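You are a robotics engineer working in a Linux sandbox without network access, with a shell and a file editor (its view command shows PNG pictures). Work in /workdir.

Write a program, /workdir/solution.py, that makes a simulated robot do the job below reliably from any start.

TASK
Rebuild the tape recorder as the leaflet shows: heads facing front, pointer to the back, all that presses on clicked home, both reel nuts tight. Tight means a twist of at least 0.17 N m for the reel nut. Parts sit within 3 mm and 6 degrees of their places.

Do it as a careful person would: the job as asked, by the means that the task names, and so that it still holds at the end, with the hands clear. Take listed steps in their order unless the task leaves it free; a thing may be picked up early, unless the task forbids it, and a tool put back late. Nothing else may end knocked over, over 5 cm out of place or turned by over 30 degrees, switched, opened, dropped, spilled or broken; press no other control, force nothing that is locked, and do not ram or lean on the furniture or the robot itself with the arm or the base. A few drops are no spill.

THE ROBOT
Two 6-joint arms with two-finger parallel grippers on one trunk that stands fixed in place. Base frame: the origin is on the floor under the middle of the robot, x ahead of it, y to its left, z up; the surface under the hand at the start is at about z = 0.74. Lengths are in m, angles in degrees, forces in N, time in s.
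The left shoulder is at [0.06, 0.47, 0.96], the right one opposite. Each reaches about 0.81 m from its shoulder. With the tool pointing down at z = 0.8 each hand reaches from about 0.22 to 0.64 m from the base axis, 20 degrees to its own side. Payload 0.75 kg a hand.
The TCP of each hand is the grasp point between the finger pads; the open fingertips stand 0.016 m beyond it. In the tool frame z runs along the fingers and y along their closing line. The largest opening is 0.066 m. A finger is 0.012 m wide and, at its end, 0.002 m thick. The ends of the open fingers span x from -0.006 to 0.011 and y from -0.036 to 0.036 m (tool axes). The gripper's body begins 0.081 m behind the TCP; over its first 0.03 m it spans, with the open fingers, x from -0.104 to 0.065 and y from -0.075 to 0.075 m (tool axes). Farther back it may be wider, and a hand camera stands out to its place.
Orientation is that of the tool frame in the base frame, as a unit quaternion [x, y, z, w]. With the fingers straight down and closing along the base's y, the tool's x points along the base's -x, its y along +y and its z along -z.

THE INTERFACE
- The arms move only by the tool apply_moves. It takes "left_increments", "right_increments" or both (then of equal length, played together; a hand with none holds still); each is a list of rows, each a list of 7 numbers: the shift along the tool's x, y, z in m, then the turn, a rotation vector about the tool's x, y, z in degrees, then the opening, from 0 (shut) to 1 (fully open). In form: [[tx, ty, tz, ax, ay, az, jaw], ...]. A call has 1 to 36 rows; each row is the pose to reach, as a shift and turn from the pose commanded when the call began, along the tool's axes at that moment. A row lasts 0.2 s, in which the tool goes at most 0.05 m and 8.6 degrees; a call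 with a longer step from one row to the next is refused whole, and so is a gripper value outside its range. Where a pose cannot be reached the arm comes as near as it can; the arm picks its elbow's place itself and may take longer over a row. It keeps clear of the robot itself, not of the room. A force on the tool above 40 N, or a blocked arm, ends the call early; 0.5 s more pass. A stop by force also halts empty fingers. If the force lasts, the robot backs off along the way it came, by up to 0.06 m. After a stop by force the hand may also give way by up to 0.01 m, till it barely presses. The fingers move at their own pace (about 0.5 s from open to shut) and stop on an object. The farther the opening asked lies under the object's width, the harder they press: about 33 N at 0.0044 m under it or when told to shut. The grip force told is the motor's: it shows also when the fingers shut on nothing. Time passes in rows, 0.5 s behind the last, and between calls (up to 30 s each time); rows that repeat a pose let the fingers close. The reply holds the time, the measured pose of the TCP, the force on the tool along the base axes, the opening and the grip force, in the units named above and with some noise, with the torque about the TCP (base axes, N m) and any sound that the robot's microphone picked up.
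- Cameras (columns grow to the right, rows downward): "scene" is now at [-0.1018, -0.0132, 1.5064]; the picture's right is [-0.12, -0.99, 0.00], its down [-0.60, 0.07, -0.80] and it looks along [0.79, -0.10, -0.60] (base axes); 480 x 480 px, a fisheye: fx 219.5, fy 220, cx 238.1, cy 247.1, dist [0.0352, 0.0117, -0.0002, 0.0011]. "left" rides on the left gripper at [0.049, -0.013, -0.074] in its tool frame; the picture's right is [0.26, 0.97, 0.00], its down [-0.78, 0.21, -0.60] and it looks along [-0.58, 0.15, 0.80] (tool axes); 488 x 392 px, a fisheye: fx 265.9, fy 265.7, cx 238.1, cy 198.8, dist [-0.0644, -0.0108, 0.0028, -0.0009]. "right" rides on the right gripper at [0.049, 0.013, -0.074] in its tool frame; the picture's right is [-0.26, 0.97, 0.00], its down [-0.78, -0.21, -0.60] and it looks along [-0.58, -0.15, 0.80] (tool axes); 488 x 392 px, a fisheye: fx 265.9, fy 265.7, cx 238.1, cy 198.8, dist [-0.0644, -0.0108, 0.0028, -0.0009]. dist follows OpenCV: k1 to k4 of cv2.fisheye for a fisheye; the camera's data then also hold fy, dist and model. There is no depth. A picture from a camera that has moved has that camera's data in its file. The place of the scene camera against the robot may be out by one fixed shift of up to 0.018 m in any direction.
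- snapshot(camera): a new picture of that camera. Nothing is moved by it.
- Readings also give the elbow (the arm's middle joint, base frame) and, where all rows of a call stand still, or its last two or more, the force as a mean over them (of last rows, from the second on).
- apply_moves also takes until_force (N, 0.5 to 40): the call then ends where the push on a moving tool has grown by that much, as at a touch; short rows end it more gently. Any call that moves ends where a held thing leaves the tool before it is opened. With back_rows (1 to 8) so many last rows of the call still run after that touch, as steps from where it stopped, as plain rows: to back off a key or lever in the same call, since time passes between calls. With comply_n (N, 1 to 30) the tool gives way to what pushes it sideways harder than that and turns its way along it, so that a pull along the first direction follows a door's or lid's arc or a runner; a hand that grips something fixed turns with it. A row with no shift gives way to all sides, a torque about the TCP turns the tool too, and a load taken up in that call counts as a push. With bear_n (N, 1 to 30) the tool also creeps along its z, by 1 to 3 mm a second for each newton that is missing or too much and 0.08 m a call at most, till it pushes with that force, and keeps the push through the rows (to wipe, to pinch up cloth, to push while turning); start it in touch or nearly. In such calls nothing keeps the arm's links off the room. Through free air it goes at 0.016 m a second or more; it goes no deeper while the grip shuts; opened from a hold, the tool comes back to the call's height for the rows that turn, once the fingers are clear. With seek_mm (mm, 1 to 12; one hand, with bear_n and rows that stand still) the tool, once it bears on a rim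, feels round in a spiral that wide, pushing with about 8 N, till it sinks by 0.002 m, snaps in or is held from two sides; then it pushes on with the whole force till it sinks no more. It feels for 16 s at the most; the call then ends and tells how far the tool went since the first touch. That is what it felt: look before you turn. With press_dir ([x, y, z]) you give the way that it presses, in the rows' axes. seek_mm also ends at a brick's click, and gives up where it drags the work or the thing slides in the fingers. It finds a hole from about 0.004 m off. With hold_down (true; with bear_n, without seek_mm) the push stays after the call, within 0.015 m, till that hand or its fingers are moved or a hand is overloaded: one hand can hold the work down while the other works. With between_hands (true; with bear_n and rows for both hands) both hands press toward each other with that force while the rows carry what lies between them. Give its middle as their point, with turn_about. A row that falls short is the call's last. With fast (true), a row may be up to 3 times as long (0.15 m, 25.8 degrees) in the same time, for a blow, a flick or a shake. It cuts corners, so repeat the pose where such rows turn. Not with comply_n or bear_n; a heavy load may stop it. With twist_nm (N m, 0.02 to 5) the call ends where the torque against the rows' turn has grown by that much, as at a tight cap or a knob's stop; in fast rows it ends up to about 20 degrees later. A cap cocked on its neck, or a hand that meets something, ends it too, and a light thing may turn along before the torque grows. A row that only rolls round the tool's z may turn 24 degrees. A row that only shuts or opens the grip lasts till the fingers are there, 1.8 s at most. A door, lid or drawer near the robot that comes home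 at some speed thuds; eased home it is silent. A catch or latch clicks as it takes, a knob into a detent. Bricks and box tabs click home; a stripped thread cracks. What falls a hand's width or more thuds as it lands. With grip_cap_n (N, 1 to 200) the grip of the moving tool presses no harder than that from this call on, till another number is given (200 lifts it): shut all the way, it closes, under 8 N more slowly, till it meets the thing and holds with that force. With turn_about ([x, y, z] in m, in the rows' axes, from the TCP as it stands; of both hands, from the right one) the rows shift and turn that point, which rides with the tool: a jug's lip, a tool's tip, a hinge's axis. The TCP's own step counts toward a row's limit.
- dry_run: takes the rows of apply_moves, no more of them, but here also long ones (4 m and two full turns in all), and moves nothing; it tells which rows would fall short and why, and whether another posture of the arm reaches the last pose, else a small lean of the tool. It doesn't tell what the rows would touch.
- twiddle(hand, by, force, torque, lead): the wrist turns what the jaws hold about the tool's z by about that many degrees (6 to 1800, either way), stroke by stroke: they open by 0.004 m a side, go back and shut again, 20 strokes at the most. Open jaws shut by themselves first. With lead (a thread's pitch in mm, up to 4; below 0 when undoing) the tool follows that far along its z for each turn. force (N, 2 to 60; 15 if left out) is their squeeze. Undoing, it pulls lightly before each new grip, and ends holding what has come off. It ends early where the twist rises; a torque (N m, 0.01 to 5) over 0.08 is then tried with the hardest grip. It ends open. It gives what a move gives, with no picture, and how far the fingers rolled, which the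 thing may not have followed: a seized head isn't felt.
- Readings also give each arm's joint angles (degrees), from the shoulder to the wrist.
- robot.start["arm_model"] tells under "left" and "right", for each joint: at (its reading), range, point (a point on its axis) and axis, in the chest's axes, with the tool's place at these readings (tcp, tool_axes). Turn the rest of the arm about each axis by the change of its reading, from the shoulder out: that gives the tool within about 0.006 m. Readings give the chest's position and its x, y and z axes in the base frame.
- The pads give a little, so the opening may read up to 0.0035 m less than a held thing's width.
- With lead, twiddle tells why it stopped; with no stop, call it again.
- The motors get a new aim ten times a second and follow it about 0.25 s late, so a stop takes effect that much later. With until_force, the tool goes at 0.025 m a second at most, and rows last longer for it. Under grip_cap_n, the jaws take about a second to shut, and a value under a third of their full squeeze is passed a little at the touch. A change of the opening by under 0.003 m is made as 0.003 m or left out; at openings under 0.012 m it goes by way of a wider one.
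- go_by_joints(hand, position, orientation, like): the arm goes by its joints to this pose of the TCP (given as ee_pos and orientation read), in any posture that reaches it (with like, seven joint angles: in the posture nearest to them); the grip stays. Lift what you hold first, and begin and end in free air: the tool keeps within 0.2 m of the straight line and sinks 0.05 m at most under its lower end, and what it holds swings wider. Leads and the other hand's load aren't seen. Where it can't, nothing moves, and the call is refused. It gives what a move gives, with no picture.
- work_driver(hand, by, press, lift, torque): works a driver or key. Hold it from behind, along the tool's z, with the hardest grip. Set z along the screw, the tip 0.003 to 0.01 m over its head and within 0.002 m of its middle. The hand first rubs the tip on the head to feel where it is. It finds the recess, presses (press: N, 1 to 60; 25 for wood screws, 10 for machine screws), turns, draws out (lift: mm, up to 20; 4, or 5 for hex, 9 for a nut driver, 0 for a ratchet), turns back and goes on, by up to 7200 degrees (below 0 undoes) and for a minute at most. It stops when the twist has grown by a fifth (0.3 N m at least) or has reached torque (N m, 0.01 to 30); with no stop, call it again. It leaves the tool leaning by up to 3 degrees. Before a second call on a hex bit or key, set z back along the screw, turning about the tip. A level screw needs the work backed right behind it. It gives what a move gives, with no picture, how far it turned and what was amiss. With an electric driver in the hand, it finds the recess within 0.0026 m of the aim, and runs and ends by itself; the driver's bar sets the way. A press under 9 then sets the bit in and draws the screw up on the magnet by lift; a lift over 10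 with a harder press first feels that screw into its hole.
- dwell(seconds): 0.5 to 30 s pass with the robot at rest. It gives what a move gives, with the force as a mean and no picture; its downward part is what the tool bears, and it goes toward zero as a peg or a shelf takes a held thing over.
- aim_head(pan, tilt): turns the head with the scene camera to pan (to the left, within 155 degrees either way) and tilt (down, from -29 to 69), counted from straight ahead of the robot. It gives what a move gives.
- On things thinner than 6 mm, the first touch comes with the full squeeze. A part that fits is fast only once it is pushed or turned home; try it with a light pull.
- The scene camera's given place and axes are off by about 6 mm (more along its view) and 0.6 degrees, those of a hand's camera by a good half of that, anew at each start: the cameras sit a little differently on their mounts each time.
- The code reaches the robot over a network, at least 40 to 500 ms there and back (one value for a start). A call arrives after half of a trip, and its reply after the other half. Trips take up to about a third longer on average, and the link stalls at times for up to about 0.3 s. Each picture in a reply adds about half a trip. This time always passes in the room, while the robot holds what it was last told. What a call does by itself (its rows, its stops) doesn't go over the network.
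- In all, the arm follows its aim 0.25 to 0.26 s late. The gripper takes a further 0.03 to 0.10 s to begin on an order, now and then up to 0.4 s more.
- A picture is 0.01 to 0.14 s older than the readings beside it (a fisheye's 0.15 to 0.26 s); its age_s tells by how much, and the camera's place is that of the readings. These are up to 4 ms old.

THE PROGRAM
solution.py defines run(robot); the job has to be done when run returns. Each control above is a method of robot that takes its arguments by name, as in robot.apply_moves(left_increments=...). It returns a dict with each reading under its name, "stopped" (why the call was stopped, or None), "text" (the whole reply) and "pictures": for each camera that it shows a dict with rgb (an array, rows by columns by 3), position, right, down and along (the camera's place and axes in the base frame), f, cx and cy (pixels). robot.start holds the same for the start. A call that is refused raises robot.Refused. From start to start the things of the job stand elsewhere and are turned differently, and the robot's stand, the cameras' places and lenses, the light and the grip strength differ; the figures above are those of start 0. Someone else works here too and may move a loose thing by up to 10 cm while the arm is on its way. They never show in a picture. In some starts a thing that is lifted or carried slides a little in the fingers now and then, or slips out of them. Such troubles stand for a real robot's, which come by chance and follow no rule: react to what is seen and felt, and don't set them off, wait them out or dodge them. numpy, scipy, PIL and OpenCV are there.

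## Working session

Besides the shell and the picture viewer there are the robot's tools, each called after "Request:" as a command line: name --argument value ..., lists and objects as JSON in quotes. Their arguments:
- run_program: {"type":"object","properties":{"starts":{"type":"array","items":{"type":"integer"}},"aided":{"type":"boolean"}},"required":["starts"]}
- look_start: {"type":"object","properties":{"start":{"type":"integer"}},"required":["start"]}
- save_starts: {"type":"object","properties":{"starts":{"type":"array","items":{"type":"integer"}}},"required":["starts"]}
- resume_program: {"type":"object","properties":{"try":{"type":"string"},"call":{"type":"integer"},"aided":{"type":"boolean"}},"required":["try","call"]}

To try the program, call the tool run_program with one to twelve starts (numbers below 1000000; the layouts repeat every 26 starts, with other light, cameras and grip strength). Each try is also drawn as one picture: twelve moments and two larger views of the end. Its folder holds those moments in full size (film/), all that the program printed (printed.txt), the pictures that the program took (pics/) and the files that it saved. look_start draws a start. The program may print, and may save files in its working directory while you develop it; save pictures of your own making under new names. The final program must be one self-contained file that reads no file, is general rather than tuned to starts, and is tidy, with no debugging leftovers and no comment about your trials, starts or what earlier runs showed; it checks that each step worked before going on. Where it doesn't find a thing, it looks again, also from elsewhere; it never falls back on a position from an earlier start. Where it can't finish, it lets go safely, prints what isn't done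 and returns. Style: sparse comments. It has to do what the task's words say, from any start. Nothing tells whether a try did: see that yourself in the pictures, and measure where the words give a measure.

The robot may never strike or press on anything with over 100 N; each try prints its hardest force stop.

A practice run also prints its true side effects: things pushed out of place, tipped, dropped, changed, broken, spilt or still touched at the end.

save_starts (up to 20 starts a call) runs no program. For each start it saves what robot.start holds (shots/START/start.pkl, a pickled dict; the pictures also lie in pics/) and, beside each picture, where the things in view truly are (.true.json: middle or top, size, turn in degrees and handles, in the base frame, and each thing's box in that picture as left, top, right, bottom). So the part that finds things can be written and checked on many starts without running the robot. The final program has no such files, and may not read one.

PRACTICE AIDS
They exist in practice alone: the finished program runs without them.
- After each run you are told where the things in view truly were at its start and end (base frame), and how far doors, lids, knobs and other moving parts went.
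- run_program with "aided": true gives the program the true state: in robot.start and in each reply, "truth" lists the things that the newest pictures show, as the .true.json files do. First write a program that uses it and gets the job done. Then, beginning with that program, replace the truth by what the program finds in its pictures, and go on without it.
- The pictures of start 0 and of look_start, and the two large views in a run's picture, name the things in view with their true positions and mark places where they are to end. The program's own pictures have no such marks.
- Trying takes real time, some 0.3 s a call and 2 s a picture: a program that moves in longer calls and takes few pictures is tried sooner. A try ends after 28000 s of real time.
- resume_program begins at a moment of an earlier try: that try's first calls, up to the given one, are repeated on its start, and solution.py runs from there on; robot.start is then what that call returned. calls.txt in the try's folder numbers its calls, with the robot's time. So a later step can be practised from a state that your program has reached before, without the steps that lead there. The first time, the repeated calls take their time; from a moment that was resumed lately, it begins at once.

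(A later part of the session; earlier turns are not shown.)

Request:
run_program --starts '[160,161,163,165,166,171,172,174,162,167,168,170]' --aided true

```text
start 160: the program ran to its end; ended at 2942 s after 1324 calls; force stops 0; side effects: none; picture: runs/016_start160/film.png
truly, at the start (base frame, m): guide roller middle [0.348, 0.002, 0.758], turned 20.0 degrees; guide roller middle [0.427, -0.387, 0.758], turned -171.0 degrees; rubber pinch roller middle [0.319, -0.384, 0.754], turned -84.0 degrees; reel platform middle [0.596, 0.166, 0.757], turned 19.0 degrees; reel platform middle [0.602, -0.229, 0.757], turned -90.0 degrees; red tape reel middle [0.593, 0.293, 0.765], turned -110.0 degrees; empty silver reel middle [0.593, -0.343, 0.765], turned -70.0 degrees; black erase head middle [0.472, 0.265, 0.766], turned -90.0 degrees; red record head middle [0.472, 0.227, 0.766], turned -90.0 degrees; blue play head middle [0.472, 0.303, 0.766], turned -90.0 degrees; head cover middle [0.377, 0.194, 0.758], turned -18.0 degrees; roller cap middle [0.345, -0.193, 0.756], turned -20.0 degrees; roller cap middle [0.307, -0.09, 0.745], turned -47.0 degrees; roller cap middle [0.482, -0.344, 0.756], turned -72.0 degrees; speed knob middle [0.306, 0.252, 0.751], turned 85.0 degrees; reel nut middle [0.382, -0.245, 0.758], turned -90.0 degrees
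truly, at the end (base frame, m): guide roller middle [0.498, 0.09, 0.838], turned 29.0 degrees; reel platform middle [0.58, 0.042, 0.827], turned 17.0 degrees; reel platform middle [0.579, -0.093, 0.827], turned -95.0 degrees; red tape reel middle [0.595, 0.3, 0.771], turned -108.0 degrees; empty silver reel middle [0.58, -0.094, 0.838], turned -132.0 degrees; head cover middle [0.476, -0.017, 0.845], turned 90.0 degrees; roller cap middle [0.498, 0.091, 0.851], turned -123.0 degrees; speed knob middle [0.442, 0.087, 0.831], turned -90.0 degrees; reel nut middle [0.58, 0.042, 0.851], turned -113.0 degrees; reel nut middle [0.58, -0.094, 0.851], turned 12.0 degrees
LOST the red reel could not be fitted
real 6788 cpu 625 calls 1324 rss 515

start 161: the program ran to its end; ended at 2671 s after 1297 calls; force stops 0; side effects: none; picture: runs/016_start161/film.png
truly, at the start (base frame, m): guide roller middle [0.307, -0.059, 0.747], turned 20.0 degrees; guide roller middle [0.344, -0.425, 0.758], turned 35.0 degrees; rubber pinch roller middle [0.315, -0.175, 0.752], turned 113.0 degrees; reel platform middle [0.626, 0.117, 0.757], turned 171.0 degrees; red tape reel middle [0.592, 0.243, 0.765], turned -110.0 degrees; empty silver reel middle [0.593, -0.393, 0.765], turned -70.0 degrees; black erase head middle [0.472, 0.215, 0.766], turned -90.0 degrees; red record head middle [0.472, 0.177, 0.766], turned -90.0 degrees; blue play head middle [0.472, 0.253, 0.766], turned -90.0 degrees; head cover middle [0.37, 0.262, 0.758], turned -98.0 degrees; roller cap middle [0.357, -0.041, 0.756], turned 46.0 degrees; roller cap middle [0.383, -0.079, 0.756], turned 130.0 degrees; roller cap middle [0.492, -0.385, 0.756], turned -70.0 degrees; speed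 knob middle [0.376, 0.079, 0.76], turned 137.0 degrees; reel nut middle [0.369, -0.284, 0.758], turned -70.0 degrees; reel nut middle [0.382, -0.357, 0.758], turned -90.0 degrees
truly, at the end (base frame, m): guide roller middle [0.498, -0.191, 0.838], turned 46.0 degrees; rubber pinch roller middle [0.459, -0.155, 0.838], turned 85.0 degrees; reel platform middle [0.58, -0.007, 0.827], turned -171.0 degrees; red tape reel middle [0.58, -0.006, 0.838], turned -73.0 degrees; empty silver reel middle [0.579, -0.142, 0.826], turned 0.0 degrees; head cover middle [0.476, -0.067, 0.845], turned 90.0 degrees; roller cap middle [0.498, -0.191, 0.851], turned 21.0 degrees; roller cap middle [0.46, -0.155, 0.851], turned -38.0 degrees; speed knob middle [0.442, 0.037, 0.831], turned -89.0 degrees
LOST the platform could not be fitted
real 6300 cpu 322 calls 1297 rss 511

start 163: the program ran to its end; ended at 1942 s after 1000 calls; force stops 0; side effects: none; picture: runs/016_start163/film.png
truly, at the start (base frame, m): guide roller middle [0.475, -0.338, 0.758], turned 109.0 degrees; guide roller middle [0.368, -0.338, 0.758], turned -34.0 degrees; rubber pinch roller middle [0.574, -0.152, 0.758], turned -19.0 degrees; reel platform middle [0.65, 0.234, 0.757], turned 170.0 degrees; reel platform middle [0.458, -0.208, 0.757], turned -160.0 degrees; red tape reel middle [0.593, 0.343, 0.765], turned -110.0 degrees; empty silver reel middle [0.593, -0.293, 0.765], turned -70.0 degrees; black erase head middle [0.472, 0.315, 0.766], turned -90.0 degrees; red record head middle [0.472, 0.277, 0.766], turned -90.0 degrees; blue play head middle [0.472, 0.353, 0.766], turned -90.0 degrees; head cover middle [0.335, 0.198, 0.758], turned -82.0 degrees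; roller cap middle [0.349, -0.073, 0.756], turned 24.0 degrees; roller cap middle [0.524, -0.18, 0.756], turned 156.0 degrees; roller cap middle [0.658, -0.179, 0.756], turned -71.0 degrees; speed knob middle [0.311, 0.024, 0.751], turned -81.0 degrees; reel nut middle [0.37, -0.186, 0.758], turned 54.0 degrees
truly, at the end (base frame, m): guide roller middle [0.498, 0.141, 0.838], turned -117.0 degrees; guide roller middle [0.498, -0.091, 0.838], turned -37.0 degrees; rubber pinch roller middle [0.46, -0.055, 0.838], turned -45.0 degrees; reel platform middle [0.58, 0.093, 0.827], turned 156.0 degrees; reel platform middle [0.58, -0.043, 0.827], turned 145.0 degrees; red tape reel middle [0.581, 0.093, 0.838], turned -86.0 degrees; empty silver reel middle [0.58, -0.043, 0.838], turned -88.0 degrees; head cover middle [0.476, 0.033, 0.845], turned 90.0 degrees; roller cap middle [0.498, 0.141, 0.851], turned -143.0 degrees; speed knob middle [0.442, 0.137, 0.831], turned -89.0 degrees; reel nut middle [0.58, 0.093, 0.851], turned -52.0 degrees
real 5781 cpu 251 calls 1000 rss 456

start 165: the program ran to its end; ended at 2687 s after 1334 calls; force stops 3, the hardest at 40 N; side effects: none; picture: runs/016_start165/film.png
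truly, at the start (base frame, m): guide roller middle [0.389, -0.116, 0.758], turned 110.0 degrees; guide roller middle [0.66, -0.098, 0.758], turned -22.0 degrees; rubber pinch roller middle [0.351, -0.02, 0.758], turned -154.0 degrees; reel platform middle [0.323, 0.18, 0.756], turned -114.0 degrees; reel platform middle [0.602, -0.129, 0.757], turned -90.0 degrees; red tape reel middle [0.592, 0.393, 0.765], turned -110.0 degrees; empty silver reel middle [0.593, -0.243, 0.765], turned -70.0 degrees; black erase head middle [0.472, 0.365, 0.766], turned -90.0 degrees; red record head middle [0.472, 0.327, 0.766], turned -90.0 degrees; blue play head middle [0.472, 0.403, 0.766], turned -90.0 degrees; head cover middle [0.353, 0.397, 0.758], turned 77.0 degrees; roller cap middle [0.306, 0.019, 0.745], turned -125.0 degrees; roller cap middle [0.365, 0.115, 0.756], turned -80.0 degrees; roller cap middle [0.469, -0.278, 0.756], turned -59.0 degrees; reel nut middle [0.371, -0.162, 0.758], turned 120.0 degrees; reel nut middle [0.382, -0.207, 0.758], turned -90.0 degrees
truly, at the end (base frame, m): guide roller middle [0.491, -0.042, 0.838], turned -148.0 degrees; rubber pinch roller middle [0.454, -0.005, 0.838], turned -165.0 degrees; reel platform middle [0.574, 0.003, 0.827], turned -126.0 degrees; red tape reel middle [0.579, 0.138, 0.838], turned -177.0 degrees; empty silver reel middle [0.574, 0.004, 0.838], turned -2.0 degrees; head cover middle [0.473, 0.083, 0.845], turned 88.0 degrees; roller cap middle [0.491, -0.042, 0.851], turned -130.0 degrees; roller cap middle [0.498, 0.19, 0.851], turned -15.0 degrees; roller cap middle [0.454, -0.005, 0.851], turned 128.0 degrees; speed knob middle [0.442, 0.188, 0.831], turned -95.0 degrees; reel nut middle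 [0.579, 0.139, 0.851], turned 59.0 degrees; reel nut middle [0.574, 0.003, 0.857], turned 99.0 degrees
LOST the nut cannot be made out
real 8470 cpu 350 calls 1334 rss 509

start 166: the program ran to its end; ended at 3009 s after 1089 calls; force stops 0; side effects: none; picture: runs/016_start166/film.png
truly, at the start (base frame, m): guide roller middle [0.514, -0.387, 0.747], turned -109.0 degrees; guide roller middle [0.384, 0.001, 0.758], turned 65.0 degrees; reel platform middle [0.635, 0.231, 0.757], turned 93.0 degrees; reel platform middle [0.602, -0.179, 0.757], turned -90.0 degrees; red tape reel middle [0.593, 0.343, 0.765], turned -110.0 degrees; empty silver reel middle [0.593, -0.293, 0.765], turned -70.0 degrees; black erase head middle [0.472, 0.315, 0.766], turned -90.0 degrees; red record head middle [0.472, 0.277, 0.766], turned -90.0 degrees; blue play head middle [0.472, 0.353, 0.766], turned -90.0 degrees; head cover middle [0.373, 0.31, 0.758], turned -126.0 degrees; roller cap middle [0.499, -0.342, 0.756], turned -43.0 degrees; roller cap middle [0.301, -0.021, 0.745], turned 44.0 degrees; roller cap middle [0.548, -0.205, 0.756], turned -84.0 degrees; speed knob middle [0.458, 0.438, 0.751], turned -170.0 degrees; reel nut middle [0.382, -0.195, 0.758], turned -90.0 degrees; reel nut middle [0.382, -0.257, 0.758], turned -90.0 degrees
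truly, at the end (base frame, m): guide roller middle [0.497, -0.091, 0.838], turned -61.0 degrees; guide roller middle [0.497, 0.141, 0.838], turned 32.0 degrees; rubber pinch roller middle [0.677, -0.107, 0.753], turned 106.0 degrees; reel platform middle [0.579, 0.093, 0.827], turned 81.0 degrees; reel platform middle [0.579, -0.043, 0.827], turned -93.0 degrees; red tape reel middle [0.58, 0.093, 0.838], turned -90.0 degrees; empty silver reel middle [0.575, -0.289, 0.769], turned -50.0 degrees; black erase head middle [0.475, 0.063, 0.834], turned -90.0 degrees; blue play head middle [0.475, 0.003, 0.834], turned -90.0 degrees; head cover middle [0.475, 0.033, 0.845], turned -90.0 degrees; roller cap middle [0.497, -0.091, 0.851], turned -19.0 degrees; roller cap middle [0.497, 0.141, 0.851], turned 68.0 degrees; speed knob middle [0.441, 0.137, 0.831], turned -90.0 degrees; tape recorder deck middle [0.527, 0.025, 0.803], turned -90.0 degrees
LOST the pinch roller cannot be made out
^^^^^^^^^^
  File "solution.py", line 595, in follow
    done = self.send(aims, [self.jaw if jaw is None else jaw] * len(aims), **options)
  File "solution.py", line 565, in send
    self.read(self.robot.apply_moves(**{self.name + '_increments': np.round(rows, 6).tolist()}, **options))
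              ~~~~~~~~~~~~~~~~~~~~~~^^^^^^^^^^^^^^^^^^^^^^^^^^^^^^^^^^^^^^^^^^^^^^^^^^^^^^^^^^^^^^^^^^^^^^
  File "solution.py", line 2263, in call
    if res.get('t', 0) > globals().get('T_LIMIT', 3000): raise _TimeUp()
                                                         ^^^^^^^^^^^^^^^
<run_path>._TimeUp

real 5959 cpu 1010 calls 1089 rss 481

start 171: the program ran to its end; ended at 1681 s after 821 calls; force stops 1, the hardest at 40 N; side effects: none; picture: runs/016_start171/film.png
truly, at the start (base frame, m): guide roller middle [0.33, -0.202, 0.758], turned 67.0 degrees; guide roller middle [0.637, -0.284, 0.747], turned 36.0 degrees; rubber pinch roller middle [0.396, -0.243, 0.758], turned 109.0 degrees; reel platform middle [0.303, 0.143, 0.757], turned -17.0 degrees; reel platform middle [0.603, -0.222, 0.757], turned -63.0 degrees; red tape reel middle [0.542, 0.293, 0.765], turned -110.0 degrees; empty silver reel middle [0.543, -0.343, 0.765], turned -70.0 degrees; black erase head middle [0.422, 0.265, 0.766], turned -90.0 degrees; red record head middle [0.422, 0.227, 0.766], turned -90.0 degrees; blue play head middle [0.422, 0.303, 0.766], turned -90.0 degrees; head cover middle [0.325, 0.296, 0.758], turned -20.0 degrees; roller cap middle [0.289, -0.108, 0.756], turned 1.0 degrees; roller cap middle [0.299, -0.01, 0.756], turned -53.0 degrees; roller cap middle [0.341, -0.378, 0.756], turned -100.0 degrees; reel nut middle [0.332, -0.245, 0.758], turned -90.0 degrees; reel nut middle [0.313, -0.295, 0.758], turned 153.0 degrees
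truly, at the end (base frame, m): guide roller middle [0.447, 0.09, 0.838], turned 124.0 degrees; rubber pinch roller middle [0.409, -0.106, 0.838], turned 144.0 degrees; reel platform middle [0.529, 0.042, 0.827], turned 150.0 degrees; reel platform middle [0.529, -0.094, 0.827], turned -89.0 degrees; red tape reel middle [0.53, 0.042, 0.838], turned -162.0 degrees; empty silver reel middle [0.529, -0.093, 0.838], turned 1.0 degrees; blue play head middle [0.425, -0.048, 0.834], turned -89.0 degrees; head cover middle [0.425, -0.017, 0.845], turned 90.0 degrees; roller cap middle [0.409, -0.105, 0.851], turned -12.0 degrees; roller cap middle [0.447, 0.091, 0.851], turned -32.0 degrees; reel nut middle [0.529, 0.042, 0.851], turned 123.0 degrees; reel nut middle [0.529, -0.094, 0.851], turned -17.0 degrees
LOST the knob cannot be made out
real 5044 cpu 348 calls 821 rss 476

start 172: the program ran to its end; ended at 1629 s after 814 calls; force stops 0; side effects: none; picture: runs/016_start172/film.png
truly, at the start (base frame, m): guide roller middle [0.365, -0.208, 0.758], turned -71.0 degrees; guide roller middle [0.319, -0.292, 0.758], turned 61.0 degrees; rubber pinch roller middle [0.645, -0.18, 0.747], turned -154.0 degrees; reel platform middle [0.65, 0.291, 0.746], turned -91.0 degrees; reel platform middle [0.288, -0.058, 0.757], turned -75.0 degrees; red tape reel middle [0.543, 0.393, 0.765], turned -110.0 degrees; empty silver reel middle [0.543, -0.243, 0.765], turned -70.0 degrees; black erase head middle [0.422, 0.365, 0.766], turned -90.0 degrees; red record head middle [0.422, 0.327, 0.766], turned -90.0 degrees; blue play head middle [0.422, 0.403, 0.766], turned -90.0 degrees; head cover middle [0.339, 0.434, 0.758], turned 101.0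 degrees; roller cap middle [0.268, -0.137, 0.745], turned -158.0 degrees; roller cap middle [0.367, -0.268, 0.756], turned -91.0 degrees; roller cap middle [0.429, -0.26, 0.756], turned -132.0 degrees; speed knob middle [0.449, 0.458, 0.76], turned -103.0 degrees; reel nut middle [0.332, -0.145, 0.758], turned -90.0 degrees
truly, at the end (base frame, m): guide roller middle [0.448, 0.191, 0.838], turned -152.0 degrees; guide roller middle [0.447, -0.041, 0.838], turned 173.0 degrees; reel platform middle [0.529, 0.007, 0.827], turned -108.0 degrees; reel platform middle [0.529, 0.143, 0.827], turned -50.0 degrees; red tape reel middle [0.53, 0.143, 0.838], turned -135.0 degrees; empty silver reel middle [0.529, 0.008, 0.838], turned 9.0 degrees; head cover middle [0.425, 0.083, 0.845], turned 90.0 degrees; roller cap middle [0.447, 0.191, 0.851], turned -178.0 degrees; roller cap middle [0.447, -0.041, 0.851], turned -91.0 degrees; speed knob middle [0.391, 0.187, 0.831], turned -91.0 degrees; reel nut middle [0.529, 0.143, 0.851], turned -91.0 degrees; reel nut middle [0.529, 0.007, 0.851], turned 122.0 degrees; tape recorder deck middle [0.477, 0.075, 0.803], turned -90.0 degrees; teal job board middle [0.447, 0.075, 0.753], turned -90.0 degrees
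real 4853 cpu 212 calls 814 rss 501

start 174: the program ran to its end; ended at 2190 s after 1006 calls; force stops 0; side effects: none; picture: runs/016_start174/film.png
truly, at the start (base frame, m): guide roller middle [0.309, -0.067, 0.758], turned 41.0 degrees; guide roller middle [0.395, -0.279, 0.758], turned -106.0 degrees; rubber pinch roller middle [0.647, -0.218, 0.747], turned 164.0 degrees; reel platform middle [0.582, 0.275, 0.757], turned 1.0 degrees; reel platform middle [0.552, -0.129, 0.757], turned -90.0 degrees; red tape reel middle [0.543, 0.393, 0.765], turned -110.0 degrees; empty silver reel middle [0.543, -0.243, 0.765], turned -70.0 degrees; black erase head middle [0.422, 0.365, 0.766], turned -90.0 degrees; red record head middle [0.422, 0.327, 0.766], turned -90.0 degrees; blue play head middle [0.422, 0.403, 0.766], turned -90.0 degrees; head cover middle [0.335, 0.384, 0.758], turned -6.0 degrees; roller cap middle [0.302, 0.031, 0.756], turned 19.0 degrees; roller cap middle [0.284, -0.145, 0.756], turned 21.0 degrees; roller cap middle [0.616, -0.1, 0.756], turned -114.0 degrees; speed knob middle [0.333, 0.071, 0.76], turned -38.0 degrees; reel nut middle [0.359, -0.132, 0.758], turned -96.0 degrees
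truly, at the end (base frame, m): guide roller middle [0.447, -0.041, 0.838], turned 28.0 degrees; guide roller middle [0.448, 0.191, 0.838], turned -131.0 degrees; rubber pinch roller middle [0.41, -0.005, 0.838], turned -169.0 degrees; reel platform middle [0.53, 0.143, 0.827], turned 61.0 degrees; reel platform middle [0.529, 0.007, 0.827], turned -135.0 degrees; red tape reel middle [0.53, 0.143, 0.838], turned -60.0 degrees; empty silver reel middle [0.53, 0.008, 0.838], turned 3.0 degrees; head cover middle [0.425, 0.083, 0.845], turned -90.0 degrees; roller cap middle [0.447, -0.041, 0.851], turned 12.0 degrees; roller cap middle [0.409, -0.005, 0.851], turned -61.0 degrees; speed knob middle [0.391, 0.187, 0.831], turned -91.0 degrees; reel nut middle [0.549, 0.034, 0.841], turned 146.0 degrees; reel nut middle [0.529, 0.007, 0.851], turned 162.0 degrees
truly, parts that move: brown mailer left inner wall turns from 90 (shut) to 0 (open) degrees: -0 at the start, -0 to -0 on the way, -0 at the end
LOST the nut cannot be made out
real 5507 cpu 359 calls 1006 rss 461

start 162: the program ran to its end; ended at 1945 s after 952 calls; force stops 0; side effects: none; picture: runs/016_start162/film.png
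truly, at the start (base frame, m): guide roller middle [0.448, -0.259, 0.758], turned 33.0 degrees; guide roller middle [0.302, -0.127, 0.747], turned -164.0 degrees; rubber pinch roller middle [0.396, -0.374, 0.753], turned 125.0 degrees; reel platform middle [0.602, 0.229, 0.757], turned -90.0 degrees; reel platform middle [0.321, -0.223, 0.755], turned 93.0 degrees; red tape reel middle [0.593, 0.343, 0.765], turned -110.0 degrees; empty silver reel middle [0.593, -0.293, 0.765], turned -70.0 degrees; black erase head middle [0.472, 0.315, 0.766], turned -90.0 degrees; red record head middle [0.472, 0.277, 0.766], turned -90.0 degrees; blue play head middle [0.472, 0.353, 0.766], turned -90.0 degrees; head cover middle [0.352, 0.223, 0.758], turned -120.0 degrees; roller cap middle [0.346, -0.322, 0.756], turned 48.0 degrees; speed knob middle [0.479, 0.436, 0.751], turned 1.0 degrees; reel nut middle [0.382, -0.195, 0.758], turned -90.0 degrees; reel nut middle [0.382, -0.257, 0.758], turned -90.0 degrees; tape recorder deck middle [0.527, 0.025, 0.803], turned -90.0 degrees
truly, at the end (base frame, m): guide roller middle [0.498, -0.091, 0.838], turned 48.0 degrees; guide roller middle [0.498, 0.141, 0.838], turned 131.0 degrees; rubber pinch roller middle [0.46, -0.055, 0.838], turned -105.0 degrees; reel platform middle [0.58, 0.093, 0.827], turned -83.0 degrees; reel platform middle [0.58, -0.043, 0.827], turned -30.0 degrees; red tape reel middle [0.58, 0.093, 0.838], turned -89.0 degrees; empty silver reel middle [0.579, -0.042, 0.838], turned 37.0 degrees; head cover middle [0.476, 0.033, 0.845], turned 90.0 degrees; roller cap middle [0.498, 0.141, 0.851], turned 128.0 degrees; roller cap middle [0.46, -0.055, 0.851], turned -165.0 degrees; roller cap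 middle [0.498, -0.091, 0.851], turned 1.0 degrees; speed knob middle [0.442, 0.137, 0.831], turned -91.0 degrees; reel nut middle [0.58, 0.093, 0.851], turned 134.0 degrees; reel nut middle [0.58, -0.043, 0.851], turned 89.0 degrees
real 5519 cpu 227 calls 952 rss 437

start 167: the program ran to its end; ended at 2037 s after 1038 calls; force stops 0; side effects: none; picture: runs/016_start167/film.png
truly, at the start (base frame, m): guide roller middle [0.474, -0.187, 0.758], turned 129.0 degrees; guide roller middle [0.341, -0.174, 0.758], turned 94.0 degrees; rubber pinch roller middle [0.695, -0.14, 0.747], turned -43.0 degrees; reel platform middle [0.346, 0.224, 0.757], turned -14.0 degrees; reel platform middle [0.346, 0.03, 0.757], turned -148.0 degrees; red tape reel middle [0.593, 0.393, 0.765], turned -110.0 degrees; empty silver reel middle [0.593, -0.243, 0.765], turned -70.0 degrees; black erase head middle [0.446, 0.364, 0.759], turned -131.0 degrees; red record head middle [0.454, 0.305, 0.759], turned -133.0 degrees; blue play head middle [0.452, 0.431, 0.759], turned 30.0 degrees; head cover middle [0.406, 0.43, 0.758], turned -93.0 degrees; roller cap middle [0.44, -0.311, 0.756], turned 145.0 degrees; roller cap middle [0.407, -0.168, 0.756], turned -45.0 degrees; speed knob middle [0.493, 0.449, 0.76], turned 100.0 degrees; reel nut middle [0.363, -0.134, 0.758], turned 58.0 degrees; reel nut middle [0.382, -0.207, 0.758], turned -90.0 degrees
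truly, at the end (base frame, m): guide roller middle [0.498, 0.191, 0.838], turned 65.0 degrees; reel platform middle [0.58, 0.143, 0.827], turned 91.0 degrees; reel platform middle [0.58, 0.007, 0.827], turned 149.0 degrees; red tape reel middle [0.58, 0.143, 0.838], turned -179.0 degrees; empty silver reel middle [0.58, 0.008, 0.838], turned 2.0 degrees; head cover middle [0.475, 0.083, 0.845], turned -90.0 degrees; roller cap middle [0.498, 0.191, 0.851], turned -117.0 degrees; speed knob middle [0.442, 0.187, 0.831], turned -89.0 degrees; reel nut middle [0.579, 0.143, 0.851], turned -47.0 degrees
real 5732 cpu 324 calls 1038 rss 478

start 168: the program ran to its end; ended at 1874 s after 948 calls; force stops 0; side effects: none; picture: runs/016_start168/film.png
truly, at the start (base frame, m): guide roller middle [0.344, -0.081, 0.758], turned 79.0 degrees; guide roller middle [0.447, -0.315, 0.758], turned -55.0 degrees; rubber pinch roller middle [0.318, -0.278, 0.753], turned -116.0 degrees; reel platform middle [0.47, 0.341, 0.752], turned -57.0 degrees; reel platform middle [0.333, -0.417, 0.757], turned 0.0 degrees; red tape reel middle [0.593, 0.243, 0.765], turned -110.0 degrees; empty silver reel middle [0.593, -0.393, 0.765], turned -70.0 degrees; black erase head middle [0.472, 0.215, 0.766], turned -90.0 degrees; red record head middle [0.472, 0.177, 0.766], turned -90.0 degrees; blue play head middle [0.456, 0.276, 0.759], turned -78.0 degrees; head cover middle [0.362, 0.162, 0.758], turned -23.0 degrees; roller cap middle [0.428, -0.402, 0.756], turned -78.0 degrees; roller cap middle [0.305, -0.222, 0.745], turned 9.0 degrees; speed knob middle [0.692, 0.249, 0.749], turned -78.0 degrees; reel nut middle [0.382, -0.295, 0.758], turned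 -90.0 degrees; reel nut middle [0.387, -0.368, 0.758], turned 112.0 degrees
truly, at the end (base frame, m): guide roller middle [0.497, -0.191, 0.838], turned 51.0 degrees; rubber pinch roller middle [0.459, -0.155, 0.838], turned -151.0 degrees; reel platform middle [0.579, -0.007, 0.827], turned 148.0 degrees; reel platform middle [0.579, -0.143, 0.827], turned 167.0 degrees; red tape reel middle [0.58, -0.007, 0.838], turned -73.0 degrees; empty silver reel middle [0.579, -0.142, 0.838], turned 1.0 degrees; head cover middle [0.475, -0.067, 0.845], turned -90.0 degrees; roller cap middle [0.497, -0.191, 0.851], turned -54.0 degrees; roller cap middle [0.459, -0.155, 0.853], turned 127.0 degrees; reel nut middle [0.579, -0.143, 0.851], turned -79.0 degrees
real 5433 cpu 234 calls 948 rss 534

start 170: the program ran to its end; ended at 1908 s after 903 calls; force stops 0; side effects: none; picture: runs/016_start170/film.png
truly, at the start (base frame, m): guide roller middle [0.342, -0.109, 0.758], turned 106.0 degrees; guide roller middle [0.544, -0.155, 0.758], turned -5.0 degrees; rubber pinch roller middle [0.694, -0.26, 0.747], turned 15.0 degrees; reel platform middle [0.362, 0.064, 0.757], turned -161.0 degrees; reel platform middle [0.322, -0.321, 0.755], turned -13.0 degrees; red tape reel middle [0.592, 0.343, 0.765], turned -110.0 degrees; empty silver reel middle [0.593, -0.293, 0.765], turned -70.0 degrees; black erase head middle [0.472, 0.315, 0.766], turned -90.0 degrees; red record head middle [0.472, 0.277, 0.766], turned -90.0 degrees; blue play head middle [0.488, 0.375, 0.759], turned -140.0 degrees; head cover middle [0.387, 0.244, 0.758], turned -34.0 degrees; roller cap middle [0.497, -0.301, 0.756], turned 180.0 degrees; roller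 cap middle [0.478, -0.362, 0.756], turned 49.0 degrees; roller cap middle [0.465, -0.193, 0.756], turned -40.0 degrees; speed knob middle [0.694, 0.337, 0.749], turned 100.0 degrees; reel nut middle [0.382, -0.195, 0.758], turned -90.0 degrees
truly, at the end (base frame, m): guide roller middle [0.498, 0.141, 0.838], turned -132.0 degrees; rubber pinch roller middle [0.459, -0.055, 0.838], turned 37.0 degrees; reel platform middle [0.58, 0.093, 0.827], turned 160.0 degrees; reel platform middle [0.58, -0.043, 0.827], turned -131.0 degrees; red tape reel middle [0.58, 0.094, 0.838], turned -41.0 degrees; empty silver reel middle [0.579, -0.042, 0.838], turned 39.0 degrees; blue play head middle [0.475, 0.003, 0.834], turned -89.0 degrees; head cover middle [0.476, 0.033, 0.845], turned 90.0 degrees; roller cap middle [0.46, -0.055, 0.851], turned -151.0 degrees; roller cap middle [0.498, 0.141, 0.851], turned 28.0 degrees; reel nut middle [0.58, 0.093, 0.851], turned 124.0 degrees
real 5352 cpu 252 calls 903 rss 453
```

```bash
cd /workdir && wc -l src/*.py && ls runs | tail -15
```

```text
   247 src/arm.py
   201 src/cell.py
   464 src/detect.py
    69 src/dev.py
     7 src/devtools.py
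    56 src/devwork.py
    63 src/geom.py
   152 src/grips.py
    85 src/locate.py
   132 src/models.py
   119 src/plan.py
   231 src/solids.py
   441 src/work.py
  2267 total
014_start144
014_start149
015_start8
016_start160
016_start161
016_start162
016_start163
016_start165
016_start166
016_start167
016_start168
016_start170
016_start171
016_start172
016_start174
```

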